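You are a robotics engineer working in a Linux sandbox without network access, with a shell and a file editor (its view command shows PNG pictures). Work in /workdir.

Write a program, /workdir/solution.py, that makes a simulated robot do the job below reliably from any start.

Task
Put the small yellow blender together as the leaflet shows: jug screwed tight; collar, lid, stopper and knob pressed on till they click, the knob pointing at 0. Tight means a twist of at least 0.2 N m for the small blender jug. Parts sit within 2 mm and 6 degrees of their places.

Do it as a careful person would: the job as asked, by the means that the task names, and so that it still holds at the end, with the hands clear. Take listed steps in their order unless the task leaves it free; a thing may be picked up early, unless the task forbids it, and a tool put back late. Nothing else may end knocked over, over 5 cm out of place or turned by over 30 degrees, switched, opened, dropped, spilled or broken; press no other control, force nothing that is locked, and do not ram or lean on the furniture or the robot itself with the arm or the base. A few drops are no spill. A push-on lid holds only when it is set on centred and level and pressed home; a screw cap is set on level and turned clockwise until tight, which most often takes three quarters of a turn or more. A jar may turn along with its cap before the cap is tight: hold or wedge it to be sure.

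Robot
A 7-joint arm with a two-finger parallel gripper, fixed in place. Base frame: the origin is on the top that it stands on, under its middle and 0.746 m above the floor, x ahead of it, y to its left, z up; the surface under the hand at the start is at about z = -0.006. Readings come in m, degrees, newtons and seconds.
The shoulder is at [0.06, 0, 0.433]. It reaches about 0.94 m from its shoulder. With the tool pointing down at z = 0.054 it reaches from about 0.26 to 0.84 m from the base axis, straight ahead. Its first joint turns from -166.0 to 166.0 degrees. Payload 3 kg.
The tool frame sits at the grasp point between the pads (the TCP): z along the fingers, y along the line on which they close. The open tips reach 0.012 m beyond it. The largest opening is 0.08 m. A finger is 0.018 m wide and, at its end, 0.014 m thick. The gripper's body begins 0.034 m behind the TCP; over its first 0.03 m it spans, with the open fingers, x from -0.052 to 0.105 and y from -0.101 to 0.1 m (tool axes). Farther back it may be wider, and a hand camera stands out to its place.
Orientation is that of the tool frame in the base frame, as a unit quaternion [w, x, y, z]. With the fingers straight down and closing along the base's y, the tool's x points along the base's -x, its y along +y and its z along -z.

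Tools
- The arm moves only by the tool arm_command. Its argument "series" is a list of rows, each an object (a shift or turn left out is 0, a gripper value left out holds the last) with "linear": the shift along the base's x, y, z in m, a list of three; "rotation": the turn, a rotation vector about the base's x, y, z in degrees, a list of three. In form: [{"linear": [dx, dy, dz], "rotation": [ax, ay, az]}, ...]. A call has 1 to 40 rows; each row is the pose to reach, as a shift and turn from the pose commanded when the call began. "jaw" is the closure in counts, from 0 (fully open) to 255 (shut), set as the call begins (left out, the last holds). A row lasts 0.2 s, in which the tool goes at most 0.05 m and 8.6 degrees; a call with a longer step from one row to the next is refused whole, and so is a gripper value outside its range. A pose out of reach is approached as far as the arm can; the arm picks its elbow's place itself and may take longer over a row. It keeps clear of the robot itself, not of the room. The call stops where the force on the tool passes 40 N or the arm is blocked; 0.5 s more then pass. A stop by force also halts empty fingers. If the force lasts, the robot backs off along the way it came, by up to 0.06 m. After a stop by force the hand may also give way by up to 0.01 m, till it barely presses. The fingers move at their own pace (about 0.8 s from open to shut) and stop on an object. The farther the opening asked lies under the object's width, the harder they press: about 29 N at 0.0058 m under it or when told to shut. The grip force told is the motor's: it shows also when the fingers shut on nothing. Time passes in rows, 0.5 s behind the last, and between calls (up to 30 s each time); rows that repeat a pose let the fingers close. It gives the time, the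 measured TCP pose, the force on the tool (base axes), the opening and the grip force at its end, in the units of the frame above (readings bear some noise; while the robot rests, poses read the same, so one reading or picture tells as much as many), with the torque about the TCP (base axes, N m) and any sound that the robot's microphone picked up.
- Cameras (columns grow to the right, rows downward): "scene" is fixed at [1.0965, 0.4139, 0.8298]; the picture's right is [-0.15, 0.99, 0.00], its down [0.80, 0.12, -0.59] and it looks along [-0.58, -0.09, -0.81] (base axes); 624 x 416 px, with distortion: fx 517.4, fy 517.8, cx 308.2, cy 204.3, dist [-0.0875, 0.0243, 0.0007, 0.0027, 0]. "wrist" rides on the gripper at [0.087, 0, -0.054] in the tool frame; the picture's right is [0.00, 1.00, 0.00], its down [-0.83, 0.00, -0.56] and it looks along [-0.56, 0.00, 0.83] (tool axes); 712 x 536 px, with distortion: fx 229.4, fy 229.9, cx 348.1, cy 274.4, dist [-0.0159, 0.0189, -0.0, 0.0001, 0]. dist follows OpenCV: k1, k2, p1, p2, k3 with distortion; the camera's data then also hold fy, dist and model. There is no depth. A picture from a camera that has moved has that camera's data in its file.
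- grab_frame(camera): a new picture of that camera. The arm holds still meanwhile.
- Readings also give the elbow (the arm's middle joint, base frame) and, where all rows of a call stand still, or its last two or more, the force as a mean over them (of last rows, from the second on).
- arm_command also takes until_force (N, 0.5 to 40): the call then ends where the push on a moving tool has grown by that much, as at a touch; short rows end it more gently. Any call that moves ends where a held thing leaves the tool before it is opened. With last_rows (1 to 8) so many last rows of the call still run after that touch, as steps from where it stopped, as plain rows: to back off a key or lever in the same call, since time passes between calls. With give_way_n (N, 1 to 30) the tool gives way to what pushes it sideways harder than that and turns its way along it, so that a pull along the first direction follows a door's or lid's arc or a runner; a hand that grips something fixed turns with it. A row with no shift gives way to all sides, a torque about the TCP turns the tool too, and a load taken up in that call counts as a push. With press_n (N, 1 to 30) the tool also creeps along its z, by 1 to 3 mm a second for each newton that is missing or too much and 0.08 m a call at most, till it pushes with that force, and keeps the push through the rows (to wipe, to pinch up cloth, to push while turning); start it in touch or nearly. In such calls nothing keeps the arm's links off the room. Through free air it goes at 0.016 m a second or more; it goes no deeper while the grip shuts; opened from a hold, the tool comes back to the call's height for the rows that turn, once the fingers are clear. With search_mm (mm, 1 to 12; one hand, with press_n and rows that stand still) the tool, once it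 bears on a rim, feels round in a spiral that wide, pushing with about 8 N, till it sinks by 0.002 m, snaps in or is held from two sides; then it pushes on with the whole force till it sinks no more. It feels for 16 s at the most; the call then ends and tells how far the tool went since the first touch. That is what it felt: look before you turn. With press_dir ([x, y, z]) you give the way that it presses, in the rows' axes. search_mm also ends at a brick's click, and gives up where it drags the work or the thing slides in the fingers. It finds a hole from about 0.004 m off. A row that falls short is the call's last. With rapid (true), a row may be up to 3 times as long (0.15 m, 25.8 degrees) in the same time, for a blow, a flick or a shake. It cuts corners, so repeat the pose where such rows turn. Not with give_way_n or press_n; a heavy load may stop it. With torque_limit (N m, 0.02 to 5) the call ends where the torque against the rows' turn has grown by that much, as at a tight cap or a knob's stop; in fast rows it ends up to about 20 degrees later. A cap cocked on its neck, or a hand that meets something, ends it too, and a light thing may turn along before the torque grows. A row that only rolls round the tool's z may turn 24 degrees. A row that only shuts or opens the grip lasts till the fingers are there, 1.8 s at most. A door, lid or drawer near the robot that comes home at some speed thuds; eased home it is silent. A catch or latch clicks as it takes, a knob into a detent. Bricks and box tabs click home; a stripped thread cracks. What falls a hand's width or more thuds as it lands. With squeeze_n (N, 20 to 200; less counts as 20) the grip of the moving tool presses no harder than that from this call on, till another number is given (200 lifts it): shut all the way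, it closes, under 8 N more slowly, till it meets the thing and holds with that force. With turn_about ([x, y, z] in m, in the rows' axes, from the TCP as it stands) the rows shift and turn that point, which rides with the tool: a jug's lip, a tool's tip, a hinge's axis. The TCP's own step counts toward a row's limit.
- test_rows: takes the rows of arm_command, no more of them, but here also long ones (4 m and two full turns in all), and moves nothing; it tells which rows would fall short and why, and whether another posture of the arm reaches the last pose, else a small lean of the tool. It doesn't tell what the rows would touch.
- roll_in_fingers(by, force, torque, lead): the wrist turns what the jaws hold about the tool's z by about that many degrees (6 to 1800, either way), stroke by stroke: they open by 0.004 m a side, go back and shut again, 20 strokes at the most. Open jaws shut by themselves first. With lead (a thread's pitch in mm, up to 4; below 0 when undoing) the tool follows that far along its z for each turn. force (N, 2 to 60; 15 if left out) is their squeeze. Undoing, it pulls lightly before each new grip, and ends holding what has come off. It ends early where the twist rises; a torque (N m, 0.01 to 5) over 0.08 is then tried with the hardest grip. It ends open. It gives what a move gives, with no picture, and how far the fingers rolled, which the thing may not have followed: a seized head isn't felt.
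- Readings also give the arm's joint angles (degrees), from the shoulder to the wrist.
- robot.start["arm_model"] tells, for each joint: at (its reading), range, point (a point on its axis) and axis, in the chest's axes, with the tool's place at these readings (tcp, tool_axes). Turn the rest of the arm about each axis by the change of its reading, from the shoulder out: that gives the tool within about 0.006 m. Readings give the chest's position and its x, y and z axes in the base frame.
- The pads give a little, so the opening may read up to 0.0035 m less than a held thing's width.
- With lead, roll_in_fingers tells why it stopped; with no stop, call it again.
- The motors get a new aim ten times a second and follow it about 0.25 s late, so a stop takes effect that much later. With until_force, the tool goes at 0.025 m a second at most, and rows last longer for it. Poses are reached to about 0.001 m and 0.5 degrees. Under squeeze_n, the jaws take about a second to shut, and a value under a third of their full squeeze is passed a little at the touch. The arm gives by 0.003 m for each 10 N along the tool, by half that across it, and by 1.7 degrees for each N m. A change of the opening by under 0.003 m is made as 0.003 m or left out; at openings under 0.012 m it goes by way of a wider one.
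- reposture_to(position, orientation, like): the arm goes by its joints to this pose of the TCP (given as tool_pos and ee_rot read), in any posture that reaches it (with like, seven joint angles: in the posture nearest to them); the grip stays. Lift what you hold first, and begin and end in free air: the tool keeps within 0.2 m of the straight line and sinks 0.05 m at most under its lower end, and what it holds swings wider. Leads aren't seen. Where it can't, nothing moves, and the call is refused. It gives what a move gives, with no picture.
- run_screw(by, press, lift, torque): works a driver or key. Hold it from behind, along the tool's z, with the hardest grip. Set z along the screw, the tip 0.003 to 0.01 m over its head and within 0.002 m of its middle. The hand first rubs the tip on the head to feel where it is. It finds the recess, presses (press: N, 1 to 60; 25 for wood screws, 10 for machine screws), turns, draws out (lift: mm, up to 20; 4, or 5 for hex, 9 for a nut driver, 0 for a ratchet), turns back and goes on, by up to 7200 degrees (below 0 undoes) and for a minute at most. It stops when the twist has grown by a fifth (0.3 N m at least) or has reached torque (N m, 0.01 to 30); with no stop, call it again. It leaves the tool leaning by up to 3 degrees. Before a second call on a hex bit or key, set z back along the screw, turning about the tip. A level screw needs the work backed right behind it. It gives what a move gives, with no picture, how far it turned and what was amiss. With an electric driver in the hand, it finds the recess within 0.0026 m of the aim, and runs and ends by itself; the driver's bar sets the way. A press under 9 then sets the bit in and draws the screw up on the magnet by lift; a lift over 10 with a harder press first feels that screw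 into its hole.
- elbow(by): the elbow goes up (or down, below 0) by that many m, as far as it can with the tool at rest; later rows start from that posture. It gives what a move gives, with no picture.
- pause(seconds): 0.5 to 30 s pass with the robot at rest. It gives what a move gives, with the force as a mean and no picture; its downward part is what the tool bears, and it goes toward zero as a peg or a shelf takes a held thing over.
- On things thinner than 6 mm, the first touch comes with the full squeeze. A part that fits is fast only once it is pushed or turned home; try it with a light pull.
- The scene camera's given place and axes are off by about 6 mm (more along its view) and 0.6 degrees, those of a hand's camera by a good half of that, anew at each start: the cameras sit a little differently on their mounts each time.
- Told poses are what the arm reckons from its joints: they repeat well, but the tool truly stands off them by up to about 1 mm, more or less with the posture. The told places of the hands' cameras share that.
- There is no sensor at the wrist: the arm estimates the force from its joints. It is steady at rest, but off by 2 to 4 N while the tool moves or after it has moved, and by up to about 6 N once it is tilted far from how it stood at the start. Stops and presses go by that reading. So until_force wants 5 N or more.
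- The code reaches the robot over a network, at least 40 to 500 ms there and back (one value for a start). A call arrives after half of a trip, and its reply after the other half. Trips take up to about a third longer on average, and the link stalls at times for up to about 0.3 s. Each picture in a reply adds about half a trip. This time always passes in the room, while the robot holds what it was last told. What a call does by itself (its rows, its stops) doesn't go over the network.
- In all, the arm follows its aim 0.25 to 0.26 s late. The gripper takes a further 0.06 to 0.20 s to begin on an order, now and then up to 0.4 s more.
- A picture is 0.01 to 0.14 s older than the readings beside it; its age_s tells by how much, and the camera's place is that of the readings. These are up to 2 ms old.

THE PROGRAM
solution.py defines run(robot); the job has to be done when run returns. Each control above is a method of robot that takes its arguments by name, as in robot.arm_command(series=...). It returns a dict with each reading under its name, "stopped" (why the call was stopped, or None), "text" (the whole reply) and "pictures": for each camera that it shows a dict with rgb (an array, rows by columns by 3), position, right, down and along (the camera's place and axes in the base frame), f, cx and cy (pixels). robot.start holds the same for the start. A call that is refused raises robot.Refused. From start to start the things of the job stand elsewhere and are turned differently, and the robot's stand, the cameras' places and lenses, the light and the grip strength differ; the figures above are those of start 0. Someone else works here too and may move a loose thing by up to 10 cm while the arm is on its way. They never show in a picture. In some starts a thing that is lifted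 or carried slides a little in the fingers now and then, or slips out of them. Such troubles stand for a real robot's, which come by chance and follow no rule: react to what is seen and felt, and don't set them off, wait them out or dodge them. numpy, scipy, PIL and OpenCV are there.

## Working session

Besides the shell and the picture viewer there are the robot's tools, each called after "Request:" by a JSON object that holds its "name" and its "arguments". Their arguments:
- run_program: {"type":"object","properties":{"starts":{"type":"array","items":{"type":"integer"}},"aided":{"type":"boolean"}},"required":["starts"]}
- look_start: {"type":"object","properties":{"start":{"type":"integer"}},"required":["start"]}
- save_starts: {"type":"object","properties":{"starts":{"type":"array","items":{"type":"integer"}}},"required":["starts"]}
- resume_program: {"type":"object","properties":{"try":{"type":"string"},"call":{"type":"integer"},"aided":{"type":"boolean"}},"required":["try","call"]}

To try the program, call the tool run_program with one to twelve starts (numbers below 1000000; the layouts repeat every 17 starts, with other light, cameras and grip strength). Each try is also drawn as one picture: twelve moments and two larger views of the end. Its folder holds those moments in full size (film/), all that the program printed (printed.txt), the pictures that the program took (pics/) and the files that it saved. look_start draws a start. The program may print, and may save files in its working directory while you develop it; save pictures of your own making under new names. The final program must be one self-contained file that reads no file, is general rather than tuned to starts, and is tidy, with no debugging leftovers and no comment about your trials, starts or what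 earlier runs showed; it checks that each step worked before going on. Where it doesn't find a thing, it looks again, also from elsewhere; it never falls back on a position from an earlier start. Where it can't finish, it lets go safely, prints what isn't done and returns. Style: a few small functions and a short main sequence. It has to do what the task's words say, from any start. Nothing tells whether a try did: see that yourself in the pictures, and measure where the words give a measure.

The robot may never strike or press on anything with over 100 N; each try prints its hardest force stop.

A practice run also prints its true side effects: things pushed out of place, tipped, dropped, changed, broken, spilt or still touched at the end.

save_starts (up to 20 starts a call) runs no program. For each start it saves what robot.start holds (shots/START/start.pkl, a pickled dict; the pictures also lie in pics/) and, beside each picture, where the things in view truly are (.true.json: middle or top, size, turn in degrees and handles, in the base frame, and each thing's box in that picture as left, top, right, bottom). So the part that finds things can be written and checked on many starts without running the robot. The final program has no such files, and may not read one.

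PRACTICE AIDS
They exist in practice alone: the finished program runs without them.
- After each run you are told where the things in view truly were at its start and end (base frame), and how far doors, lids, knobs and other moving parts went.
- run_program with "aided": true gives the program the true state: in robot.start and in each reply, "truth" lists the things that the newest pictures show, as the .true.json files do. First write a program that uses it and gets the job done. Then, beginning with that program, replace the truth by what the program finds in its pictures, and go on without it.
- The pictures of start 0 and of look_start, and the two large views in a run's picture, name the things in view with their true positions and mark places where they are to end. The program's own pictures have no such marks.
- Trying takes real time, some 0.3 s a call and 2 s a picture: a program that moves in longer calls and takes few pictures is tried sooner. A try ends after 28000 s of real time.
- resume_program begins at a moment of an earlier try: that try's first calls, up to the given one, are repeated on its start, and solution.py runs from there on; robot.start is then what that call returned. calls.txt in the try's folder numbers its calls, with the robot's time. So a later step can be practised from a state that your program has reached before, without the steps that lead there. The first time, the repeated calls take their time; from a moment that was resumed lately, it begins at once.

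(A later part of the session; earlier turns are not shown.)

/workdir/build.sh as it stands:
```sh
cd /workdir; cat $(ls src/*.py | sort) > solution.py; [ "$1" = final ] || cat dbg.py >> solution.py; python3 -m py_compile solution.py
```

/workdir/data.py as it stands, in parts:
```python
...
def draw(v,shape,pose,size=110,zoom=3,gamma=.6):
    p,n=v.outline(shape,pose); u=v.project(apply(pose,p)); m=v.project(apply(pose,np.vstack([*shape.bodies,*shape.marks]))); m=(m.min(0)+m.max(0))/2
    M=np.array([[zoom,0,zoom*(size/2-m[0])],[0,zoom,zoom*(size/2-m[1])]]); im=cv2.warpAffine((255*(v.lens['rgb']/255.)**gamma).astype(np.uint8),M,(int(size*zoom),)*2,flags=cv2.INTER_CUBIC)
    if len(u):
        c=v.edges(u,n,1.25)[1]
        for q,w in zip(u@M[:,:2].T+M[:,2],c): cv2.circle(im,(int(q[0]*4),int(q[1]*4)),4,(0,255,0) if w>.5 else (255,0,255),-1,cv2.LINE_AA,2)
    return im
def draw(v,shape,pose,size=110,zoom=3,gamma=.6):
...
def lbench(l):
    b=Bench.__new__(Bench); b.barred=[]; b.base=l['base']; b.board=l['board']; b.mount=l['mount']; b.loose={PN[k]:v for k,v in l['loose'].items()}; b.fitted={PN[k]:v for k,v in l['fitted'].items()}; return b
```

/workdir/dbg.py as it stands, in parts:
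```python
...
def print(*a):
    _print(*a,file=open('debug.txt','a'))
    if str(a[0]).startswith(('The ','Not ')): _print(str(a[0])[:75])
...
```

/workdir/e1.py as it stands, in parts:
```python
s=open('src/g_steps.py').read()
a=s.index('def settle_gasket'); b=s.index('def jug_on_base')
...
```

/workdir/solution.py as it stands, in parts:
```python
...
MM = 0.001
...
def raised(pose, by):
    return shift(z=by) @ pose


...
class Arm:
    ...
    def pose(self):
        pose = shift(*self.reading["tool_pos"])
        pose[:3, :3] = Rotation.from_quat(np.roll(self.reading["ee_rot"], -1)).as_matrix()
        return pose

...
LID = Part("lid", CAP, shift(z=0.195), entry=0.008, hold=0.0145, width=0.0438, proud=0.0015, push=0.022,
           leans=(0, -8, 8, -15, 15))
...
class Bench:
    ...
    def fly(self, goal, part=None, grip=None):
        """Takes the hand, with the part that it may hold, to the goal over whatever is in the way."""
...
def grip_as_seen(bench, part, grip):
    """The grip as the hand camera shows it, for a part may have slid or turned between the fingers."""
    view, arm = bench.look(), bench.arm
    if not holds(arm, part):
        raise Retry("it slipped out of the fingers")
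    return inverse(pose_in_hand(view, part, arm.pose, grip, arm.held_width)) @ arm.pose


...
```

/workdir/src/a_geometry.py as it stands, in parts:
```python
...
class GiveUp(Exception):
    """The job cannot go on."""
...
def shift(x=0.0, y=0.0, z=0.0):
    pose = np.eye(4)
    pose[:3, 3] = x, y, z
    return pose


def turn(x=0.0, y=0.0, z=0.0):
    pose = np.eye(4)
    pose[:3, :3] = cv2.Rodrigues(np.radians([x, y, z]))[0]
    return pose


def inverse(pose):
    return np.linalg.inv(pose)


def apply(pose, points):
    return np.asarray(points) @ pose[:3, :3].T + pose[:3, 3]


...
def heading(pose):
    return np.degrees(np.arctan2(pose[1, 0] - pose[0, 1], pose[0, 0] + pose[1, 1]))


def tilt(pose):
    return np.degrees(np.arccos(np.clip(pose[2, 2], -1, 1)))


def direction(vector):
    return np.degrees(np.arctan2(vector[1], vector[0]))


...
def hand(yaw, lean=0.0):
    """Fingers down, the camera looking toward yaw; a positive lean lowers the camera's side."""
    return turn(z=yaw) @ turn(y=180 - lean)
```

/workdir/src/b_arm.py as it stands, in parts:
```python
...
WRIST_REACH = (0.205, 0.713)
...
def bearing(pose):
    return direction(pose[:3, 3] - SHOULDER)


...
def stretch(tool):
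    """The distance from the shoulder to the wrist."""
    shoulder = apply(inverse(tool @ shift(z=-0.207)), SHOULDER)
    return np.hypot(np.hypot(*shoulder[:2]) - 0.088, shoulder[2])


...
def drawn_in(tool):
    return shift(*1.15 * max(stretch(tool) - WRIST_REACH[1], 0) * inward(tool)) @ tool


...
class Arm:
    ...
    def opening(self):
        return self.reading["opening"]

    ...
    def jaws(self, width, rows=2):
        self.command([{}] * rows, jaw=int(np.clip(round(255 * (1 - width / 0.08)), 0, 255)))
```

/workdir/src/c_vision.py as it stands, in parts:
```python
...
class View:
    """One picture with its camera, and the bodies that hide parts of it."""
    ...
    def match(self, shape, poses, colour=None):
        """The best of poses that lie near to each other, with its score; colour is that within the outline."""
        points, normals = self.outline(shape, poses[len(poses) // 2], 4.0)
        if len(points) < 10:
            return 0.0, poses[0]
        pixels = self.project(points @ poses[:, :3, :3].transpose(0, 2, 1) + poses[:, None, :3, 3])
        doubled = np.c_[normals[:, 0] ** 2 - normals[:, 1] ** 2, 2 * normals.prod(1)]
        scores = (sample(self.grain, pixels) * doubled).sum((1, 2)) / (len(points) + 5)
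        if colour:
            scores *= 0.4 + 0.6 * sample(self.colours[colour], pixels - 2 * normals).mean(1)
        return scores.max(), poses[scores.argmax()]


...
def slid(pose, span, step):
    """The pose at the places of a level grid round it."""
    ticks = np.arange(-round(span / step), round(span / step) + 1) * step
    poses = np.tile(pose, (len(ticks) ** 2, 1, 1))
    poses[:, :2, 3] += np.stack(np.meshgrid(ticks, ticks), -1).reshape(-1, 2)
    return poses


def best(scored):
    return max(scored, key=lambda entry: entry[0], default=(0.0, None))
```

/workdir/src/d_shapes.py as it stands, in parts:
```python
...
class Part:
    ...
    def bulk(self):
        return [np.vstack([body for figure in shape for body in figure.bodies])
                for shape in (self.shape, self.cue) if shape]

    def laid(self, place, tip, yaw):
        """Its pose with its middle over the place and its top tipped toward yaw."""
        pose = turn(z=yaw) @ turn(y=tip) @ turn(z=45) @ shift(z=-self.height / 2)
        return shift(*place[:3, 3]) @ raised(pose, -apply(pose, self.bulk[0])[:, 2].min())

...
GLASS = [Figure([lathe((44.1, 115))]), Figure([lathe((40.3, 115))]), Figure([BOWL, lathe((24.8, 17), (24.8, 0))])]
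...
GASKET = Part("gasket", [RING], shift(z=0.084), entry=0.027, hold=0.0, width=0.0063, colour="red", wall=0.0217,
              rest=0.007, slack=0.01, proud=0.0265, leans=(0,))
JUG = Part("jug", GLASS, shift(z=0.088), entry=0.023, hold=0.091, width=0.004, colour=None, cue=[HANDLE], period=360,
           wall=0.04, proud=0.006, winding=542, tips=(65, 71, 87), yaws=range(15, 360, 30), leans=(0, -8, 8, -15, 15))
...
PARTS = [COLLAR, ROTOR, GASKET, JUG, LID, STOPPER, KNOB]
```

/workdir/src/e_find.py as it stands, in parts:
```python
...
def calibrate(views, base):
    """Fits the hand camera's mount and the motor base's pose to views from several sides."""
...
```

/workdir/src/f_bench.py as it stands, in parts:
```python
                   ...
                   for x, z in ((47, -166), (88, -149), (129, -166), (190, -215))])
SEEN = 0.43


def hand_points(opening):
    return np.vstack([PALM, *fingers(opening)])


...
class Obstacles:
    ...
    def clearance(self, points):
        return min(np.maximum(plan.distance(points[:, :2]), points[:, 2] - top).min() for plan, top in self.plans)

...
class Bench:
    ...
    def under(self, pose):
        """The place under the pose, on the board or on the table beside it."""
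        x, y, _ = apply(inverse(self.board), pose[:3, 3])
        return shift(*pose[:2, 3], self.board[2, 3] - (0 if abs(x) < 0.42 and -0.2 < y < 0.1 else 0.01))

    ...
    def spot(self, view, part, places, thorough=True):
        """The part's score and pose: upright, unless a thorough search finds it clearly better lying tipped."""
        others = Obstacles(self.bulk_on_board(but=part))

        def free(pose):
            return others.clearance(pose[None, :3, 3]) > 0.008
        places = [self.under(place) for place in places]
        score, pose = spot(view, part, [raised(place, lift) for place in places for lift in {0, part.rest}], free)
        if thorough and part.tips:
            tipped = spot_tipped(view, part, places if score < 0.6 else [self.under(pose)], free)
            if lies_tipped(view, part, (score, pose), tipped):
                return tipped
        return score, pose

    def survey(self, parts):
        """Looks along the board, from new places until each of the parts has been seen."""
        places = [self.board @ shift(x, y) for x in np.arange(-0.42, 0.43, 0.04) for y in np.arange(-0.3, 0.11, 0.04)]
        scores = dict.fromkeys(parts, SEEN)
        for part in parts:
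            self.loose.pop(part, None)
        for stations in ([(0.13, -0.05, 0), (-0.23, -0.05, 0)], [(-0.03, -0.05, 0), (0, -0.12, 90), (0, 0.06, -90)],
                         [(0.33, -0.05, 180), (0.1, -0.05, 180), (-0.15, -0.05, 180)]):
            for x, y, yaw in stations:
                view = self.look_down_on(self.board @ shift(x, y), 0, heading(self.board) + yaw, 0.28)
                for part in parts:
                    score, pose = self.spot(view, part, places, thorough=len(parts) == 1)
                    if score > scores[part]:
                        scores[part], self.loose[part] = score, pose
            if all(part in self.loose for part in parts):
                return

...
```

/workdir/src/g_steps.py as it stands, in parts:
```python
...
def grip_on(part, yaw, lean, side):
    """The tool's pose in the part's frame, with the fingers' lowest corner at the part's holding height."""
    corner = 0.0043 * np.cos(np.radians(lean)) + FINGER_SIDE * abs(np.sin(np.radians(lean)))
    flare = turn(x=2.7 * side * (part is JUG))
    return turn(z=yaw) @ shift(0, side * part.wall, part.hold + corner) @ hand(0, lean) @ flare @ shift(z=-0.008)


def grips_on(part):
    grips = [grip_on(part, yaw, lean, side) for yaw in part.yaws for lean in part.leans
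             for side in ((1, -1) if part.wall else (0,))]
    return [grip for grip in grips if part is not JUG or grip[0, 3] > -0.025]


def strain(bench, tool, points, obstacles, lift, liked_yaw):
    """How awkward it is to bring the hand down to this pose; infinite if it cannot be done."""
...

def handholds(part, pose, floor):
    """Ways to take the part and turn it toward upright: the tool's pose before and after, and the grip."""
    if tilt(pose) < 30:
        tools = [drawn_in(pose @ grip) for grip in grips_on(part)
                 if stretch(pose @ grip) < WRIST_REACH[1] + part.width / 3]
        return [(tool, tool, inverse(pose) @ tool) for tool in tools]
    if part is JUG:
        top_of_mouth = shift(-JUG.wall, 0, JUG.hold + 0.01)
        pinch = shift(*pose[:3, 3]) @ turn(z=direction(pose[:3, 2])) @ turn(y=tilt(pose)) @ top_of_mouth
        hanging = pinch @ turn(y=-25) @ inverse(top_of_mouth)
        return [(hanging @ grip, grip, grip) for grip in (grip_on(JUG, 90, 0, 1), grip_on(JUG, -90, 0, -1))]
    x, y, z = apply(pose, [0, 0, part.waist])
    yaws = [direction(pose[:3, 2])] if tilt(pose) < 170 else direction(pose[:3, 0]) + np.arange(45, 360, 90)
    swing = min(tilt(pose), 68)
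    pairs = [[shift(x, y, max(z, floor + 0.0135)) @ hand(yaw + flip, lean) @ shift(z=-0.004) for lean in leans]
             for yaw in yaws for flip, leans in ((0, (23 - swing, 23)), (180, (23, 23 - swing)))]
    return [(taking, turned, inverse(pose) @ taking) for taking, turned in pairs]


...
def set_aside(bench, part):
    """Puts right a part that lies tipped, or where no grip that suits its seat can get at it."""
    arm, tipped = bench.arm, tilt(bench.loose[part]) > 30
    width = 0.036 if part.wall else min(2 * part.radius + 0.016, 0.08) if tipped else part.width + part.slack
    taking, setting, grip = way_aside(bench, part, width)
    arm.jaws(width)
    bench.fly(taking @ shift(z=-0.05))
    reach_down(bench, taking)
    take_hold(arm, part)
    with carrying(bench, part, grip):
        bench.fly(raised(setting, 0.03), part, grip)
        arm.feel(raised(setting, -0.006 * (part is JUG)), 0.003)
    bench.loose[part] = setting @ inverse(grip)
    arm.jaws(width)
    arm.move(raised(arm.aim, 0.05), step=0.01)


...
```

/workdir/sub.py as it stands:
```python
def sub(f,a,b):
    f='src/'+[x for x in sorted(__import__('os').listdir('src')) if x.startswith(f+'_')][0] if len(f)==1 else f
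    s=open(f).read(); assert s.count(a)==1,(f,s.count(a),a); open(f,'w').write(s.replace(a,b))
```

View /workdir/v.png

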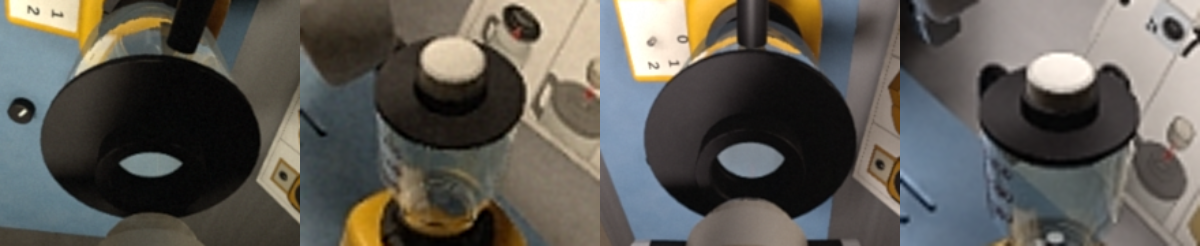

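```bash
cd /workdir && cat > e.py <<'E'
from sub import sub
sub('g','''and tells whether that is in its seat."""
    landing''','''and tells how far short of its seat that is."""
    landing''')
sub('g','''    return touched and arm.pose[2, 3] < landing[2, 3] + 0.002
''','''    return arm.pose[2, 3] - landing[2, 3] if touched else np.inf
''')
sub('g','''    for attempt in range(3):
        bench.fly(raised(goal''','''    for attempt, allowed in enumerate((1.2, 1.6, 2, 2) if part is LID else (2, 2, 2)):
        bench.fly(raised(goal''')
sub('g','''grip_as_seen(bench, part, grip), search):''','''grip_as_seen(bench, part, grip), search) < allowed * MM:''')
E
python3 e.py; bash build.sh final; awk 'length>120{print FILENAME":"FNR": "$0}' solution.py; tail -16 solution.py; cp solution.py final_v2.py
```

```text
    with suppress(Retry):
        arm.move(at_height(arm.aim, max(arm.aim[2, 3], 0.34)))
        arm.jaws(0.08)


def run(robot):
    bench, left = Bench(robot), list(PARTS)
    try:
        bench.find_base()
        bench.survey(PARTS)
        for part in PARTS:
            fit(bench, part)
            left.remove(part)
    except Exception as trouble:
        print(f"Not done: {', '.join(part.name for part in left)} ({trouble})")
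    withdraw(bench)
```

Request:
{"name": "run_program", "arguments": {"starts": [148,149,150,151,152,153,154,155,156,157,158,160]}}

```text
start 148: the program ran to its end; ended at 246 s after 118 calls; force stops 0; side effects: none; picture: runs/082_start148/film.png
truly, at the start (base frame, m): yellow motor base middle [0.42, 0.381, 0.047], turned 50.0 degrees; steel rotor middle [0.321, 0.137, 0.025], turned 50.0 degrees; rubber gasket middle [0.261, 0.253, 0.014], turned 50.0 degrees; screw collar middle [0.385, 0.214, 0.021], turned 62.0 degrees; small blender jug middle [0.509, 0.529, 0.063], turned 70.0 degrees; small jug lid middle [0.619, 0.632, 0.019], turned 50.0 degrees; white stopper middle [0.654, 0.51, 0.017], turned 50.0 degrees; speed knob middle [0.59, 0.434, 0.014], turned 100.0 degrees; small blender leaflet middle [0.214, 0.594, 0.128], turned 54.0 degrees; blue drying board middle [0.436, 0.367, 0.005], turned 50.0 degrees
truly, at the end (base frame, m): yellow motor base middle [0.42, 0.381, 0.047], turned 50.0 degrees; steel rotor middle [0.397, 0.4, 0.098], turned 56.0 degrees; rubber gasket middle [0.328, 0.326, 0.007], turned -102.0 degrees; screw collar middle [0.397, 0.4, 0.093], turned 50.0 degrees; small blender jug middle [0.509, 0.529, 0.063], turned 70.0 degrees; small jug lid middle [0.619, 0.632, 0.019], turned 50.0 degrees; white stopper middle [0.654, 0.51, 0.017], turned 50.0 degrees; speed knob middle [0.59, 0.434, 0.014], turned 100.0 degrees; blue drying board middle [0.436, 0.367, 0.005], turned 50.0 degrees; small blender leaflet middle [0.214, 0.594, 0.128], turned 54.0 degrees
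The collar: stopped in row 4: the held thing left the tool; the commanded pose is now the measured one
The gasket: stopped in row 16: the held thing left the tool; the commanded pose is now the measured one
Not done: gasket, jug, lid, stopper, knob (the gasket cannot be reached)

start 149: the program ran to its end; ended at 636 s after 316 calls; force stops 0; side effects: none; picture: runs/082_start149/film.png
truly, at the start (base frame, m): yellow motor base middle [0.362, 0.429, 0.049], turned 59.0 degrees; steel rotor middle [0.303, 0.173, 0.027], turned 59.0 degrees; rubber gasket middle [0.226, 0.278, 0.016], turned 59.0 degrees; screw collar middle [0.355, 0.259, 0.023], turned 71.0 degrees; small blender jug middle [0.427, 0.59, 0.065], turned 79.0 degrees; small jug lid middle [0.519, 0.708, 0.021], turned 59.0 degrees; white stopper middle [0.573, 0.594, 0.019], turned 59.0 degrees; speed knob middle [0.522, 0.509, 0.016], turned 109.0 degrees; small blender leaflet middle [0.087, 0.581, 0.13], turned 59.0 degrees
truly, at the end (base frame, m): yellow motor base middle [0.361, 0.425, 0.049], turned 55.0 degrees; steel rotor middle [0.338, 0.441, 0.1], turned 54.0 degrees; rubber gasket middle [0.337, 0.441, 0.093], turned 57.0 degrees; screw collar middle [0.337, 0.441, 0.095], turned 54.0 degrees; small blender jug middle [0.326, 0.424, 0.153], turned 57.0 degrees; small jug lid middle [0.337, 0.441, 0.216], turned 55.0 degrees; white stopper middle [0.337, 0.441, 0.231], turned 53.0 degrees; speed knob middle [0.41, 0.391, 0.057], turned 56.0 degrees; blue drying board middle [0.38, 0.419, 0.007], turned 59.0 degrees
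The collar: stopped in row 5: the held thing left the tool; the commanded pose is now the measured one
The rotor: stopped in row 11: the held thing left the tool; the commanded pose is now the measured one
The gasket: stopped in row 7: the held thing left the tool; the commanded pose is now the measured one

start 150: the program ran to its end; ended at 640 s after 266 calls; force stops 0; side effects: none; picture: runs/082_start150/film.png
truly, at the start (base frame, m): yellow motor base middle [0.534, 0.23, 0.048], turned 33.0 degrees; steel rotor middle [0.369, 0.026, 0.026], turned 33.0 degrees; rubber gasket middle [0.346, 0.153, 0.015], turned 33.0 degrees; screw collar middle [0.453, 0.08, 0.022], turned 45.0 degrees; small blender jug middle [0.663, 0.346, 0.064], turned 53.0 degrees; small jug lid middle [0.798, 0.412, 0.02], turned 33.0 degrees; white stopper middle [0.796, 0.286, 0.018], turned 33.0 degrees; speed knob middle [0.713, 0.231, 0.015], turned 83.0 degrees; blue drying board middle [0.546, 0.212, 0.006], turned 33.0 degrees
truly, at the end (base frame, m): yellow motor base middle [0.532, 0.226, 0.048], turned 29.0 degrees; steel rotor middle [0.517, 0.253, 0.099], turned 31.0 degrees; rubber gasket middle [0.517, 0.252, 0.092], turned 19.0 degrees; screw collar middle [0.518, 0.252, 0.094], turned -63.0 degrees; small blender jug middle [0.499, 0.243, 0.152], turned 27.0 degrees; small jug lid middle [0.518, 0.252, 0.215], turned 28.0 degrees; white stopper middle [0.518, 0.252, 0.23], turned 29.0 degrees; speed knob middle [0.561, 0.174, 0.056], turned 32.0 degrees; blue drying board middle [0.546, 0.212, 0.006], turned 33.0 degrees
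The collar: it has been moved

start 151: the program ran to its end; ended at 685 s after 315 calls; force stops 0; side effects: none; picture: runs/082_start151/film.png
truly, at the start (base frame, m): yellow motor base middle [0.48, 0.294, 0.049], turned 41.0 degrees; steel rotor middle [0.344, 0.069, 0.026], turned 41.0 degrees; rubber gasket middle [0.304, 0.193, 0.016], turned 41.0 degrees; screw collar middle [0.42, 0.135, 0.022], turned 53.0 degrees; small blender jug middle [0.591, 0.427, 0.065], turned 61.0 degrees; small jug lid middle [0.716, 0.511, 0.02], turned 41.0 degrees; white stopper middle [0.732, 0.386, 0.019], turned 41.0 degrees; speed knob middle [0.656, 0.32, 0.016], turned 91.0 degrees; blue drying board middle [0.494, 0.279, 0.007], turned 41.0 degrees; small blender leaflet middle [0.249, 0.485, 0.13], turned 39.0 degrees
truly, at the end (base frame, m): yellow motor base middle [0.48, 0.293, 0.049], turned 40.0 degrees; steel rotor middle [0.461, 0.317, 0.099], turned 34.0 degrees; rubber gasket middle [0.462, 0.316, 0.093], turned 34.0 degrees; screw collar middle [0.462, 0.316, 0.094], turned 38.0 degrees; small blender jug middle [0.446, 0.302, 0.152], turned 42.0 degrees; small jug lid middle [0.462, 0.316, 0.215], turned 44.0 degrees; white stopper middle [0.462, 0.316, 0.231], turned 33.0 degrees; speed knob middle [0.518, 0.247, 0.056], turned 38.0 degrees; blue drying board middle [0.494, 0.279, 0.007], turned 41.0 degrees
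The knob: it has been moved

start 152: the program ran to its end; ended at 601 s after 274 calls; force stops 0; side effects: none; picture: runs/082_start152/film.png
truly, at the start (base frame, m): yellow motor base middle [0.488, 0.316, 0.043], turned 41.0 degrees; steel rotor middle [0.354, 0.09, 0.02], turned 41.0 degrees; rubber gasket middle [0.312, 0.214, 0.01], turned 41.0 degrees; screw collar middle [0.429, 0.157, 0.016], turned 53.0 degrees; small blender jug middle [0.598, 0.449, 0.059], turned 61.0 degrees; small jug lid middle [0.722, 0.535, 0.014], turned 41.0 degrees; white stopper middle [0.739, 0.41, 0.013], turned 41.0 degrees; speed knob middle [0.664, 0.343, 0.01], turned 91.0 degrees; blue drying board middle [0.502, 0.301, 0.001], turned 41.0 degrees; small blender leaflet middle [0.3, 0.571, 0.124], turned 40.0 degrees
truly, at the end (base frame, m): yellow motor base middle [0.487, 0.316, 0.043], turned 40.0 degrees; steel rotor middle [0.468, 0.339, 0.093], turned 35.0 degrees; rubber gasket middle [0.468, 0.337, 0.087], turned 31.0 degrees; screw collar middle [0.469, 0.338, 0.088], turned 38.0 degrees; small blender jug middle [0.453, 0.324, 0.146], turned 42.0 degrees; small jug lid middle [0.469, 0.338, 0.209], turned 43.0 degrees; white stopper middle [0.469, 0.338, 0.225], turned 32.0 degrees; speed knob middle [0.526, 0.27, 0.05], turned 41.0 degrees; blue drying board middle [0.502, 0.301, 0.001], turned 41.0 degrees

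start 153: the program ran to its end; ended at 513 s after 249 calls; force stops 0; side effects: none; picture: runs/082_start153/film.png
truly, at the start (base frame, m): yellow motor base middle [0.553, -0.11, 0.044], turned -1.0 degrees; steel rotor middle [0.302, -0.187, 0.022], turned -1.0 degrees; rubber gasket middle [0.354, -0.068, 0.011], turned -1.0 degrees; screw collar middle [0.402, -0.189, 0.018], turned 11.0 degrees; small blender jug middle [0.724, -0.085, 0.06], turned 19.0 degrees; small jug lid middle [0.873, -0.105, 0.016], turned -1.0 degrees; white stopper middle [0.802, -0.209, 0.014], turned -1.0 degrees; speed knob middle [0.702, -0.208, 0.011], turned 49.0 degrees; small blender leaflet middle [0.64, 0.143, 0.125], turned 2.0 degrees
truly, at the end (base frame, m): yellow motor base middle [0.552, -0.109, 0.044], turned -3.0 degrees; steel rotor middle [0.554, -0.079, 0.095], turned -6.0 degrees; rubber gasket middle [0.554, -0.08, 0.088], turned -5.0 degrees; screw collar middle [0.554, -0.08, 0.09], turned -5.0 degrees; small blender jug middle [0.533, -0.079, 0.148], turned -1.0 degrees; small jug lid middle [0.554, -0.08, 0.211], turned -1.0 degrees; white stopper middle [0.554, -0.08, 0.226], turned -4.0 degrees; speed knob middle [0.55, -0.168, 0.052], turned -2.0 degrees; blue drying board middle [0.553, -0.131, 0.002], turned -1.0 degrees; small blender leaflet middle [0.64, 0.143, 0.125], turned 2.0 degrees

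start 154: the program ran to its end; ended at 551 s after 275 calls; force stops 0; side effects: none; picture: runs/082_start154/film.png
truly, at the start (base frame, m): yellow motor base middle [0.457, 0.33, 0.051], turned 46.0 degrees; steel rotor middle [0.34, 0.095, 0.028], turned 46.0 degrees; rubber gasket middle [0.289, 0.215, 0.018], turned 46.0 degrees; screw collar middle [0.41, 0.166, 0.024], turned 58.0 degrees; small blender jug middle [0.557, 0.471, 0.067], turned 66.0 degrees; small jug lid middle [0.674, 0.565, 0.022], turned 46.0 degrees; white stopper middle [0.7, 0.442, 0.021], turned 46.0 degrees; speed knob middle [0.63, 0.37, 0.018], turned 96.0 degrees; blue drying board middle [0.472, 0.316, 0.009], turned 46.0 degrees; small blender leaflet middle [0.227, 0.507, 0.132], turned 47.0 degrees
truly, at the end (base frame, m): yellow motor base middle [0.456, 0.329, 0.051], turned 44.0 degrees; steel rotor middle [0.435, 0.351, 0.101], turned 44.0 degrees; rubber gasket middle [0.436, 0.35, 0.095], turned 49.0 degrees; screw collar middle [0.436, 0.35, 0.096], turned 42.0 degrees; small blender jug middle [0.421, 0.336, 0.154], turned 44.0 degrees; small jug lid middle [0.436, 0.35, 0.217], turned 45.0 degrees; white stopper middle [0.436, 0.35, 0.233], turned 45.0 degrees; speed knob middle [0.497, 0.286, 0.058], turned 46.0 degrees; blue drying board middle [0.472, 0.316, 0.009], turned 46.0 degrees; small blender leaflet middle [0.227, 0.507, 0.132], turned 47.0 degrees
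The stopper: stopped in row 17: the held thing left the tool; the commanded pose is now the measured one

start 155: the program ran to its end; ended at 939 s after 158 calls; force stops 0; side effects: none; picture: runs/082_start155/film.png
truly, at the start (base frame, m): yellow motor base middle [0.545, 0.206, 0.047], turned 31.0 degrees; steel rotor middle [0.373, 0.008, 0.024], turned 31.0 degrees; rubber gasket middle [0.354, 0.136, 0.014], turned 31.0 degrees; screw collar middle [0.458, 0.059, 0.02], turned 43.0 degrees; small blender jug middle [0.678, 0.317, 0.063], turned 51.0 degrees; small jug lid middle [0.815, 0.378, 0.018], turned 31.0 degrees; white stopper middle [0.809, 0.252, 0.017], turned 31.0 degrees; speed knob middle [0.723, 0.201, 0.014], turned 81.0 degrees; blue drying board middle [0.556, 0.188, 0.005], turned 31.0 degrees; small blender leaflet middle [0.455, 0.517, 0.128], turned 44.0 degrees
truly, at the end (base frame, m): yellow motor base middle [0.545, 0.206, 0.047], turned 31.0 degrees; steel rotor middle [0.53, 0.232, 0.097], turned 31.0 degrees; rubber gasket middle [0.53, 0.232, 0.091], turned 35.0 degrees; screw collar middle [0.53, 0.231, 0.092], turned 31.0 degrees; small blender jug middle [0.638, 0.271, 0.046], turned 93.0 degrees; small jug lid middle [0.815, 0.378, 0.018], turned 31.0 degrees; white stopper middle [0.809, 0.252, 0.017], turned 31.0 degrees; speed knob middle [0.723, 0.201, 0.014], turned 81.0 degrees; blue drying board middle [0.556, 0.188, 0.005], turned 31.0 degrees; small blender leaflet middle [0.455, 0.517, 0.128], turned 44.0 degrees
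The jug: stopped in row 7: the held thing left the tool; the commanded pose is now the measured one
Not done: jug, lid, stopper, knob (the jug cannot be reached)

start 156: the program did not end by itself; ended at 215 s after 93 calls; force stops 0; side effects: none; picture: runs/082_start156/film.png
truly, at the start (base frame, m): yellow motor base middle [0.478, 0.31, 0.046], turned 40.0 degrees; steel rotor middle [0.339, 0.087, 0.024], turned 40.0 degrees; rubber gasket middle [0.3, 0.211, 0.013], turned 40.0 degrees; screw collar middle [0.415, 0.151, 0.02], turned 52.0 degrees; small blender jug middle [0.591, 0.44, 0.062], turned 60.0 degrees; small jug lid middle [0.717, 0.523, 0.018], turned 40.0 degrees; white stopper middle [0.731, 0.397, 0.016], turned 40.0 degrees; speed knob middle [0.654, 0.333, 0.013], turned 90.0 degrees; blue drying board middle [0.491, 0.294, 0.004], turned 40.0 degrees
truly, at the end (base frame, m): yellow motor base middle [0.478, 0.31, 0.046], turned 40.0 degrees; steel rotor middle [0.459, 0.333, 0.097], turned 34.0 degrees; rubber gasket middle [0.46, 0.332, 0.091], turned 45.0 degrees; screw collar middle [0.459, 0.332, 0.092], turned 40.0 degrees; small blender jug middle [0.632, 0.38, 0.062], turned 63.0 degrees; small jug lid middle [0.717, 0.523, 0.018], turned 40.0 degrees; white stopper middle [0.731, 0.397, 0.016], turned 40.0 degrees; speed knob middle [0.654, 0.333, 0.013], turned 90.0 degrees; blue drying board middle [0.491, 0.294, 0.004], turned 40.0 degrees; small blender leaflet middle [0.264, 0.499, 0.127], turned 35.0 degrees

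start 157: the program ran to its end; ended at 556 s after 267 calls; force stops 0; side effects: none; picture: runs/082_start157/film.png
truly, at the start (base frame, m): yellow motor base middle [0.46, 0.324, 0.05], turned 42.0 degrees; steel rotor middle [0.33, 0.095, 0.028], turned 42.0 degrees; rubber gasket middle [0.286, 0.218, 0.018], turned 42.0 degrees; screw collar middle [0.404, 0.163, 0.024], turned 54.0 degrees; small blender jug middle [0.567, 0.459, 0.066], turned 62.0 degrees; small jug lid middle [0.69, 0.547, 0.022], turned 42.0 degrees; white stopper middle [0.709, 0.422, 0.02], turned 42.0 degrees; speed knob middle [0.635, 0.354, 0.017], turned 92.0 degrees
truly, at the end (base frame, m): yellow motor base middle [0.458, 0.322, 0.05], turned 40.0 degrees; steel rotor middle [0.439, 0.344, 0.101], turned 35.0 degrees; rubber gasket middle [0.44, 0.344, 0.095], turned 40.0 degrees; screw collar middle [0.439, 0.344, 0.096], turned 37.0 degrees; small blender jug middle [0.424, 0.331, 0.154], turned 40.0 degrees; small jug lid middle [0.439, 0.344, 0.217], turned 39.0 degrees; white stopper middle [0.439, 0.344, 0.233], turned 39.0 degrees; speed knob middle [0.496, 0.276, 0.058], turned 41.0 degrees; blue drying board middle [0.474, 0.308, 0.008], turned 42.0 degrees

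start 158: the program ran to its end; ended at 684 s after 304 calls; force stops 0; side effects: none; picture: runs/082_start158/film.png
truly, at the start (base frame, m): yellow motor base middle [0.436, 0.35, 0.051], turned 46.0 degrees; steel rotor middle [0.32, 0.114, 0.028], turned 46.0 degrees; rubber gasket middle [0.269, 0.234, 0.018], turned 46.0 degrees; screw collar middle [0.39, 0.186, 0.024], turned 58.0 degrees; small blender jug middle [0.535, 0.492, 0.067], turned 66.0 degrees; small jug lid middle [0.651, 0.587, 0.022], turned 46.0 degrees; white stopper middle [0.678, 0.464, 0.021], turned 46.0 degrees; speed knob middle [0.609, 0.392, 0.018], turned 96.0 degrees; small blender leaflet middle [0.207, 0.547, 0.132], turned 59.0 degrees
truly, at the end (base frame, m): yellow motor base middle [0.435, 0.348, 0.051], turned 43.0 degrees; steel rotor middle [0.415, 0.37, 0.101], turned 43.0 degrees; rubber gasket middle [0.416, 0.369, 0.095], turned 43.0 degrees; screw collar middle [0.415, 0.37, 0.096], turned 42.0 degrees; small blender jug middle [0.401, 0.355, 0.154], turned 44.0 degrees; small jug lid middle [0.415, 0.37, 0.217], turned 49.0 degrees; white stopper middle [0.415, 0.37, 0.233], turned 44.0 degrees; speed knob middle [0.476, 0.305, 0.058], turned 43.0 degrees; blue drying board middle [0.451, 0.336, 0.009], turned 46.0 degrees
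The collar: stopped in row 4: the held thing left the tool; the commanded pose is now the measured one
The gasket: stopped in row 7: the held thing left the tool; the commanded pose is now the measured one
The gasket: the hand met something

start 160: the program ran to its end; ended at 565 s after 255 calls; force stops 0; side effects: none; picture: runs/082_start160/film.png
truly, at the start (base frame, m): yellow motor base middle [0.44, -0.34, 0.045], turned -31.0 degrees; steel rotor middle [0.184, -0.283, 0.022], turned -31.0 degrees; rubber gasket middle [0.288, -0.205, 0.012], turned -31.0 degrees; screw collar middle [0.27, -0.334, 0.018], turned -19.0 degrees; small blender jug middle [0.601, -0.404, 0.061], turned -11.0 degrees; small jug lid middle [0.72, -0.496, 0.016], turned -31.0 degrees; white stopper middle [0.607, -0.55, 0.015], turned -31.0 degrees; speed knob middle [0.521, -0.499, 0.012], turned 19.0 degrees; blue drying board middle [0.43, -0.358, 0.003], turned -31.0 degrees; small blender leaflet middle [0.557, -0.075, 0.126], turned -43.0 degrees
truly, at the end (base frame, m): yellow motor base middle [0.439, -0.339, 0.045], turned -32.0 degrees; steel rotor middle [0.455, -0.313, 0.095], turned -34.0 degrees; rubber gasket middle [0.454, -0.315, 0.089], turned -34.0 degrees; screw collar middle [0.455, -0.314, 0.09], turned -34.0 degrees; small blender jug middle [0.437, -0.303, 0.149], turned -33.0 degrees; small jug lid middle [0.455, -0.314, 0.211], turned -30.0 degrees; white stopper middle [0.455, -0.314, 0.227], turned -33.0 degrees; speed knob middle [0.407, -0.39, 0.052], turned -33.0 degrees; blue drying board middle [0.43, -0.358, 0.003], turned -31.0 degrees; small blender leaflet middle [0.557, -0.075, 0.126], turned -43.0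 degrees
```

```bash
cd /workdir; cat runs/082_start156/printed.txt | tail; tail -8 runs/082_start156/calls.txt; ls -la --time-style=full-iso runs/082_start156 runs/082_start156/pics | awk '{print $7,$9}' | tail -22 | tr '\n' ' ' | sed 's/\.[0-9]\{9\}//g'; echo; ls -la --time-style=full-iso runs/082_start15[567]/film.png runs/082_start156/solution.py | awk '{print $7,$9}'; python3 - <<'E'
from PIL import Image
import glob
ims=[]
for s in (148,155,156):
    ims.append(Image.open(sorted(glob.glob(f'runs/082_start{s}/pics/*wrist.png'))[-1]).convert('RGB'))
o=Image.new('RGB',(1281,322))
for i,m in enumerate(ims): o.paste(m.resize((427,322)),(427*i,0))
o.save('v.png')
E
```

```text
86 167.7 s arm_command
87 167.8 s grab_frame
88 170.9 s arm_command
89 171.1 s grab_frame
90 205.2 s arm_command
91 205.3 s grab_frame
92 215.1 s arm_command
93 215.2 s grab_frame
00:00:00 066_wrist.json 00:00:00 066_wrist.png 00:00:00 075_wrist.json 00:00:00 075_wrist.png 00:00:00 084_wrist.json 00:00:00 084_wrist.png 00:00:00 087_wrist.json 00:00:00 087_wrist.png 00:00:00 090_wrist.json 00:00:00 090_wrist.png 00:00:00 099_wrist.json 00:00:00 099_wrist.png 00:00:00 107_wrist.json 00:00:00 107_wrist.png 00:00:00 109_wrist.json 00:00:00 109_wrist.png 00:00:00 112_wrist.json 00:00:00 112_wrist.png 00:00:00 115_wrist.json 00:00:00 115_wrist.png 00:00:00 117_wrist.json 00:00:00 117_wrist.png 
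00:00:00.000000000 runs/082_start155/film.png
00:00:00.000000000 runs/082_start156/film.png
07:49:36.551961852 runs/082_start156/solution.py
00:00:00.000000000 runs/082_start157/film.png
```

View /workdir/v.png

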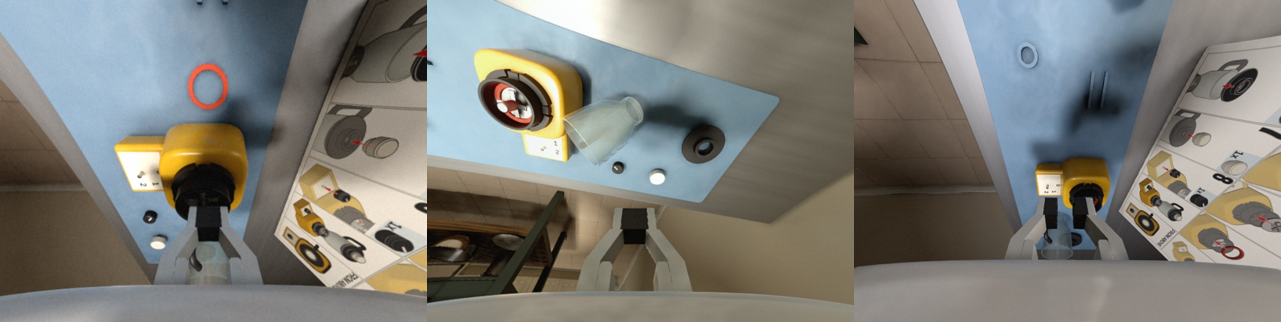

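```bash
cd /workdir && cat > t.py <<'E'
from data import *
import resource
F=sorted(glob.glob('runs/082_start156/pics/*_wrist.png'))[1:]
base=shift(.478,.31,.046)@turn(z=40)@shift(0,.029,-.0415)
mount,base=calibrate([View(load(f),lowest=.72) for f in F[:6]],base)
b=lbench(dict(base=base,board=base,mount=mount,loose={},fitted={}))
places=[b.board@shift(x,y) for x in np.arange(-.42,.43,.04) for y in np.arange(-.3,.11,.04)]
for f in F[-2:]:
    t=time.time(); s,p=b.spot(View(load(f),mount,lowest=.72),JUG,places); print('%.2f'%s,p[:3,3],round(time.time()-t),'s',resource.getrusage(0).ru_maxrss//1000,'MB')
E
python3 t.py
cat > e.py <<'E'
from sub import sub
sub('c','poses[scores.argmax()]','poses[scores.argmax()].copy()')
sub('f','''thorough=len(parts) == 1)''','''thorough=len(parts) == 1 and scores[part] < CLEAR)''')
sub('f','''places if score < 0.6 else''','''places if score < CLEAR else''')
sub('f','''SEEN = 0.43
''','''SEEN, CLEAR = 0.43, 0.6  # shares of a part's outline that a picture has to bear out
''')
sub('g','''def grips_on(part):
    grips = [grip_on(part, yaw, lean, side) for yaw in part.yaws for lean in part.leans
''','''def grips_on(part, leans=None):
    grips = [grip_on(part, yaw, lean, side) for yaw in part.yaws for lean in leans or part.leans
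''')
s=open('src/g_steps.py').read()
a,b=s.index('def handholds'),s.index('    arm.jaws(width)\n    bench.fly(taking')
s=s[:a]+'''def along_axis(pose):
    """The pose of a tipped part, rolled so that its x axis points down."""
    return shift(*pose[:3, 3]) @ turn(z=direction(pose[:3, 2])) @ turn(y=tilt(pose))


def handholds(part, pose, floor):
    """Ways to take the part and turn it toward upright: the tool's pose before and after, and the grip."""
    if tilt(pose) < 30:
        tools = [drawn_in(pose @ grip) for grip in grips_on(part, Part.leans)
                 if stretch(pose @ grip) < WRIST_REACH[1] + part.width / 3]
        return [(tool, tool, inverse(pose) @ tool) for tool in tools]
    if part is JUG:
        top_of_mouth = shift(-JUG.wall, 0, JUG.hold + 0.01)
        hanging = along_axis(pose) @ top_of_mouth @ turn(y=-25) @ inverse(top_of_mouth)
        return [(hanging @ grip, grip, grip) for grip in (grip_on(JUG, 90, 0, 1), grip_on(JUG, -90, 0, -1))]
    x, y, z = apply(pose, [0, 0, part.waist])
    yaws = [direction(pose[:3, 2])] if tilt(pose) < 170 else direction(pose[:3, 0]) + np.arange(45, 360, 90)
    swing = min(tilt(pose), 68)
    pairs = [[shift(x, y, max(z, floor + 0.0135)) @ hand(yaw + flip, lean) @ shift(z=-0.004) for lean in leans]
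             for yaw in yaws for flip, leans in ((0, (23 - swing, 23)), (180, (23, 23 - swing)))]
    return [(taking, turned, inverse(pose) @ taking) for taking, turned in pairs]


def ease(bench, obstacles, tool, points):
    """How well the arm takes a pose that may lean far."""
    wrist_room = min(obstacles.clearance(apply(tool, [[0, 0, -0.2]])), 0.2)
    outward, sideways, _ = tool[:3, 2] @ turn(z=bearing(tool))[:3, :3]
    return (40 * wrist_room - 12 * np.hypot(max(outward, 0), sideways) - 10 * max(stretch(tool), 0.55)
            - strain(bench, tool, points, obstacles, 0.05, bearing(tool) + 45))


def ways_aside(bench, part, handholds, width, places):
    """Possible ways with their ease: the tool's poses to take the part and put it down, the grip and the opening."""
    obstacles, points, ways = bench.obstacles(but=part), hand_points(width), []
    for taking, turned, grip in handholds:
        load = apply(inverse(grip), part.bulk[0])
        laden = np.vstack([load, points])
        centred = shift(*-apply(turned, load).mean(0)[:2], -apply(turned, laden)[:, 2].min()) @ turned
        if np.isfinite(first := ease(bench, obstacles, taking, points)):
            settings = [place @ turn(z=spin) @ centred for place in places for spin in range(0, 360, 30)]
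            ways += [(first + ease(bench, obstacles, tool, laden), (taking, tool, grip, width)) for tool in settings]
    return [way for way in ways if np.isfinite(way[0])]


def ways_to_free_mouth(bench):
    """Ways to take the lying jug across its taper and lay it down so that the hand can get at its mouth."""
    pose, obstacles, ways = bench.loose[JUG], bench.obstacles(but=JUG), []
    tools = [along_axis(pose) @ shift(z=0.031) @ turn(y=90 - lean) @ turn(z=flip) @ shift(z=lean / 2000 - 0.011)
             for lean in (5, 12, 20) for flip in (0, 180)]
    across = [(tool, tool, inverse(pose) @ tool) for tool in tools]
    places = [bench.under(place) for place in slid(pose, 0.04, 0.04)]
    for score, (taking, setting, grip, width) in ways_aside(bench, JUG, across, 0.08, places + bench.cleared):
        pinches = handholds(JUG, setting @ inverse(grip), bench.board[2, 3])
        then = max(ease(bench, obstacles, pinch, hand_points(0.036)) for pinch, _, _ in pinches)
        ways.append((score + 2 * then, (taking, setting, grip, width)))
    return [way for way in ways if np.isfinite(way[0])]


def set_aside(bench, part):
    """Puts right a part that lies tipped, or where no grip that suits its seat can get at it."""
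    arm, pose = bench.arm, bench.loose[part]
    tipped, places = tilt(pose) > 30, bench.cleared or [bench.under(pose)]
    width = 0.036 if part is JUG else min(2 * part.radius + 0.016, 0.08) if tipped else part.width + part.slack
    ways = ways_aside(bench, part, handholds(part, pose, bench.board[2, 3]), width, places)
    if tipped and part is JUG and not ways:
        ways = ways_to_free_mouth(bench)
    if not ways:
        raise GiveUp(f"the {part.name} cannot be reached")
    taking, setting, grip, width = best(ways)[1]
'''+s[b:]
s=s.replace('def ways_aside(bench, part, handholds, width','def ways_aside(bench, part, takings, width').replace('grip in handholds:','grip in takings:')
open('src/g_steps.py','w').write(s)
E
python3 e.py; python3 t.py; tail -4 runs/082_start148/calls.txt; awk 'NR>84{printf "%s:%d%s ",$1,$2,substr($4,1,1)}' runs/082_start155/calls.txt
```

```text
0.85 [0.64 0.4  0.  ] 4 s 318 MB
0.41 [0.4  0.27 0.  ] 37 s 1420 MB
0.85 [0.64 0.4  0.  ] 4 s 318 MB
0.41 [0.4  0.27 0.  ] 38 s 318 MB
115 238.7 s arm_command
116 238.8 s grab_frame
117 244.0 s arm_command
118 245.8 s arm_command
85:192a 86:194a 87:195a 88:200a 89:200g 90:202a 91:204a 92:206a 93:208a 94:209a 95:211a 96:211g 97:213a 98:214g 99:218a 100:218g 101:227a 102:231a 103:231g 104:232a 105:235a 106:237a 107:238a 108:240a 109:242a 110:243a 111:246a 112:246g 113:278a 114:278g 115:313a 116:313g 117:347a 118:347g 119:380a 120:381g 121:416a 122:417a 123:417g 124:453a 125:454a 126:454g 127:488a 128:488g 129:523a 130:523g 131:556a 132:556g 133:590a 134:590g 135:626a 136:627a 137:627g 138:662a 139:666a 140:666g 141:701a 142:703a 143:703g 144:738a 145:738g 146:772a 147:772g 148:805a 149:805g 150:841a 151:842a 152:842g 153:876a 154:876g 155:907a 156:907g 157:937a 158:939a 
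```

```bash
cd /workdir && cat > fakelog.py <<'E'
"""python3 fakelog.py RUN x y z yaw NFITTED : writes a one-entry log.pkl for a final-build run"""
from data import *
d=sys.argv[1]; x,y,z,yaw,n=map(float,sys.argv[2:])
NOM=dict(rotor=(-250,-110),gasket=(-200,10),collar=(-150,-110),jug=(190,5),knob=(150,-125),stopper=(250,-125),lid=(320,-20))
F=sorted(glob.glob(d+'/pics/*_wrist.png'))[1:]
mount,base=calibrate([View(load(f),lowest=.72) for f in F[:6]],shift(x,y,z)@turn(z=yaw)@shift(0,.029,-.0415))
pickle.dump([dict(mount=mount,base=base,board=base,fitted={p.name:p.seat for p in PARTS[:int(n)]},loose={p.name:base@shift(*MM*np.array(NOM[p.name]))@turn(z=20*(p is JUG)) for p in PARTS[int(n):]})],open(d+'/log.pkl','wb'))
E
python3 fakelog.py runs/082_start155 .545 .206 .047 31 3; python3 fakelog.py runs/082_start148 .42 .381 .047 50 2
cat > t.py <<'E'
from data import *
from multiprocessing import Pool
cv2.setNumThreads(1)
d='runs/082_start155'; l=pickle.load(open(d+'/log.pkl','rb'))[0]; b=lbench(l)
F=sorted(glob.glob(d+'/pics/*_wrist.png'))[-20:]
def one(f):
    v=View(load(f),l['mount'],lowest=.72); t=time.time(); s,p=b.spot(v,JUG,slid(shift(.638,.271),.04,.04))
    if p is None: return None
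    q=inverse(b.board)@p
    return '%s %.2f %s tilt %d dir %d'%(f[-13:-10],s,(q[:3,3]*1e3).round(),tilt(q),direction(q[:3,2])),draw(v,GLASS,p,None,250,1)
with Pool(6) as P: R=[r for r in P.map(one,[F[i] for i in (0,1,3,6,7,9,10,17,18,19)]) if r]
print(*[r[0] for r in R],sep='\n'); I=[cv2.resize(r[1],(250,250)) for r in R]; I+=[I[0]*0]*(10-len(I))
cv2.imwrite('v.png',np.vstack([np.hstack(I[:5]),np.hstack(I[5:])])[...,::-1])
E
OMP_NUM_THREADS=1 OPENBLAS_NUM_THREADS=1 python3 t.py
```

```text
139 0.29 [110. -14.   0.] tilt 0 dir 0
142 0.63 [158.  15.  22.] tilt 64 dir -153
148 0.49 [ 76. -26.   0.] tilt 0 dir 0
159 0.34 [ 96. -37.   0.] tilt 0 dir 0
162 0.62 [158.  16.  21.] tilt 64 dir -152
168 0.49 [ 75. -26.   0.] tilt 0 dir 0
171 0.67 [167.  29.  22.] tilt 63 dir -142
194 0.41 [82.  1.  0.] tilt 0 dir 0
197 0.66 [157.  19.  22.] tilt 59 dir -142
199 0.55 [157.  20.  24.] tilt 69 dir -141
```

View /workdir/v.png

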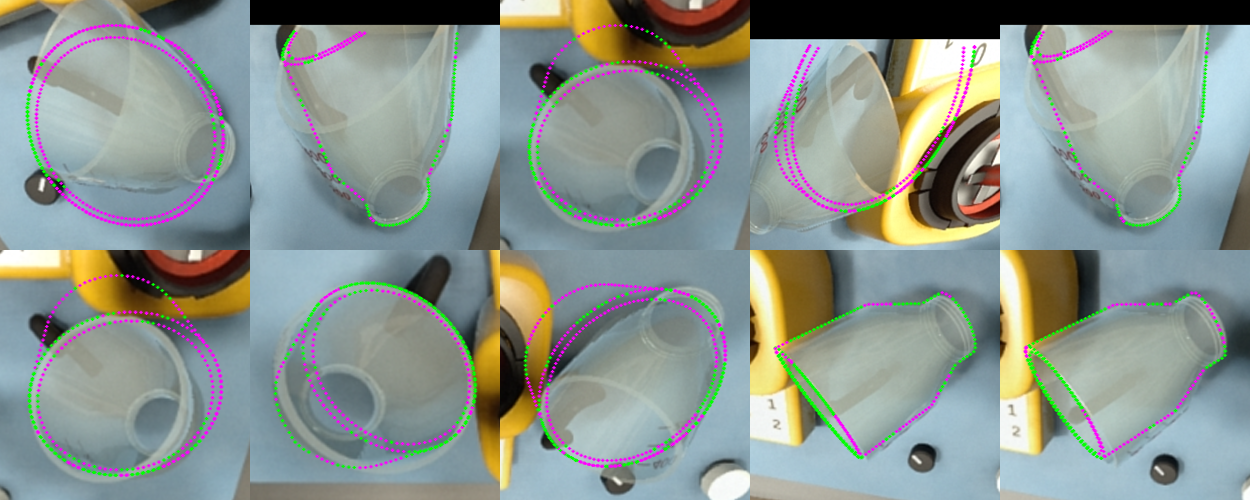

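```bash
cd /workdir && cat > e.py <<'E'
from sub import sub
sub('d','tips=(65, 71, 87), yaws=range(15, 360, 30), leans','tips=(50, 57, 65, 71, 87), yaws=range(15, 360, 30),\n           leans')
E
python3 e.py; OMP_NUM_THREADS=1 OPENBLAS_NUM_THREADS=1 python3 t.py; cat > t3.py <<'E'
from data import *
from multiprocessing import Pool
from collections import Counter
LS=[pickle.load(open(d+'/log.pkl','rb'))[0] for d in('runs/082_start155','runs/082_start148')]
def one(i):
    r=np.random.default_rng(i); b=lbench(LS[i%2]); b.loose.pop(GASKET,0); b.cleared=[b.board@shift(-.15,-.11)]
    o=b.obstacles(but=JUG)
    while 1:
        x,y,tip,yaw=r.uniform(.08,.28),r.uniform(-.1,.07),r.choice([50,67,67,72,87]),r.uniform(0,360)
        p=JUG.laid(b.board@shift(x,y),tip,yaw+heading(b.board))
        if o.clearance(apply(p,JUG.bulk[0]))>-.003: break
    b.loose[JUG]=p
    if ways_aside(b,JUG,handholds(JUG,p,0),.036,b.cleared): return 'pinch'
    return 'turn' if ways_to_free_mouth(b) else (round(x,2),round(y,2),int(tip),round(yaw))
with Pool(6) as P: print(Counter(P.map(one,range(90))))
E
time OMP_NUM_THREADS=1 OPENBLAS_NUM_THREADS=1 python3 t3.py
```

```text
139 0.72 [155.  16.  18.] tilt 49 dir -143
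142 0.77 [154.  16.  18.] tilt 49 dir -143
148 0.83 [155.  16.  18.] tilt 49 dir -143
159 0.68 [155.  16.  18.] tilt 49 dir -143
162 0.74 [154.  16.  18.] tilt 49 dir -143
168 0.85 [155.  16.  18.] tilt 49 dir -143
171 0.74 [155.  16.  18.] tilt 49 dir -143
194 0.73 [155.  17.  18.] tilt 49 dir -143
197 0.75 [155.  16.  19.] tilt 49 dir -143
199 0.76 [154.  16.  19.] tilt 49 dir -143
Counter({'pinch': 30, 'turn': 27, (0.13, -0.05, 67, 33): 1, (0.24, 0.04, 67, 103): 1, (0.14, 0.05, 72, 2): 1, (0.13, 0.06, 50, 65): 1, (0.25, 0.05, 50, 94): 1, (0.25, -0.04, 50, 310): 1, (0.22, 0.04, 67, 16): 1, (0.16, 0.02, 87, 30): 1, (0.16, 0.06, 67, 22): 1, (0.12, 0.04, 67, 37): 1, (0.15, -0.03, 72, 182): 1, (0.24, -0.08, 67, 276): 1, (0.25, 0.05, 87, 12): 1, (0.24, 0.05, 50, 118): 1, (0.22, 0.07, 67, 348): 1, (0.18, 0.03, 67, 317): 1, (0.22, -0.01, 87, 193): 1, (0.23, 0.02, 67, 21): 1, (0.15, 0.02, 72, 344): 1, (0.13, 0.01, 67, 23): 1, (0.24, -0.06, 67, 290): 1, (0.14, 0.05, 87, 75): 1, (0.2, 0.04, 72, 136): 1, (0.19, 0.07, 87, 182): 1, (0.15, 0.05, 72, 174): 1, (0.17, 0.04, 50, 37): 1, (0.16, 0.02, 67, 347): 1, (0.15, -0.08, 72, 184): 1, (0.14, 0.06, 67, 187): 1, (0.15, -0.06, 72, 320): 1, (0.23, 0.05, 67, 318): 1, (0.26, 0.03, 67, 83): 1, (0.2, 0.03, 50, 7): 1})
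real	0m6.350s
user	0m11.329s
sys	0m0.125s
```

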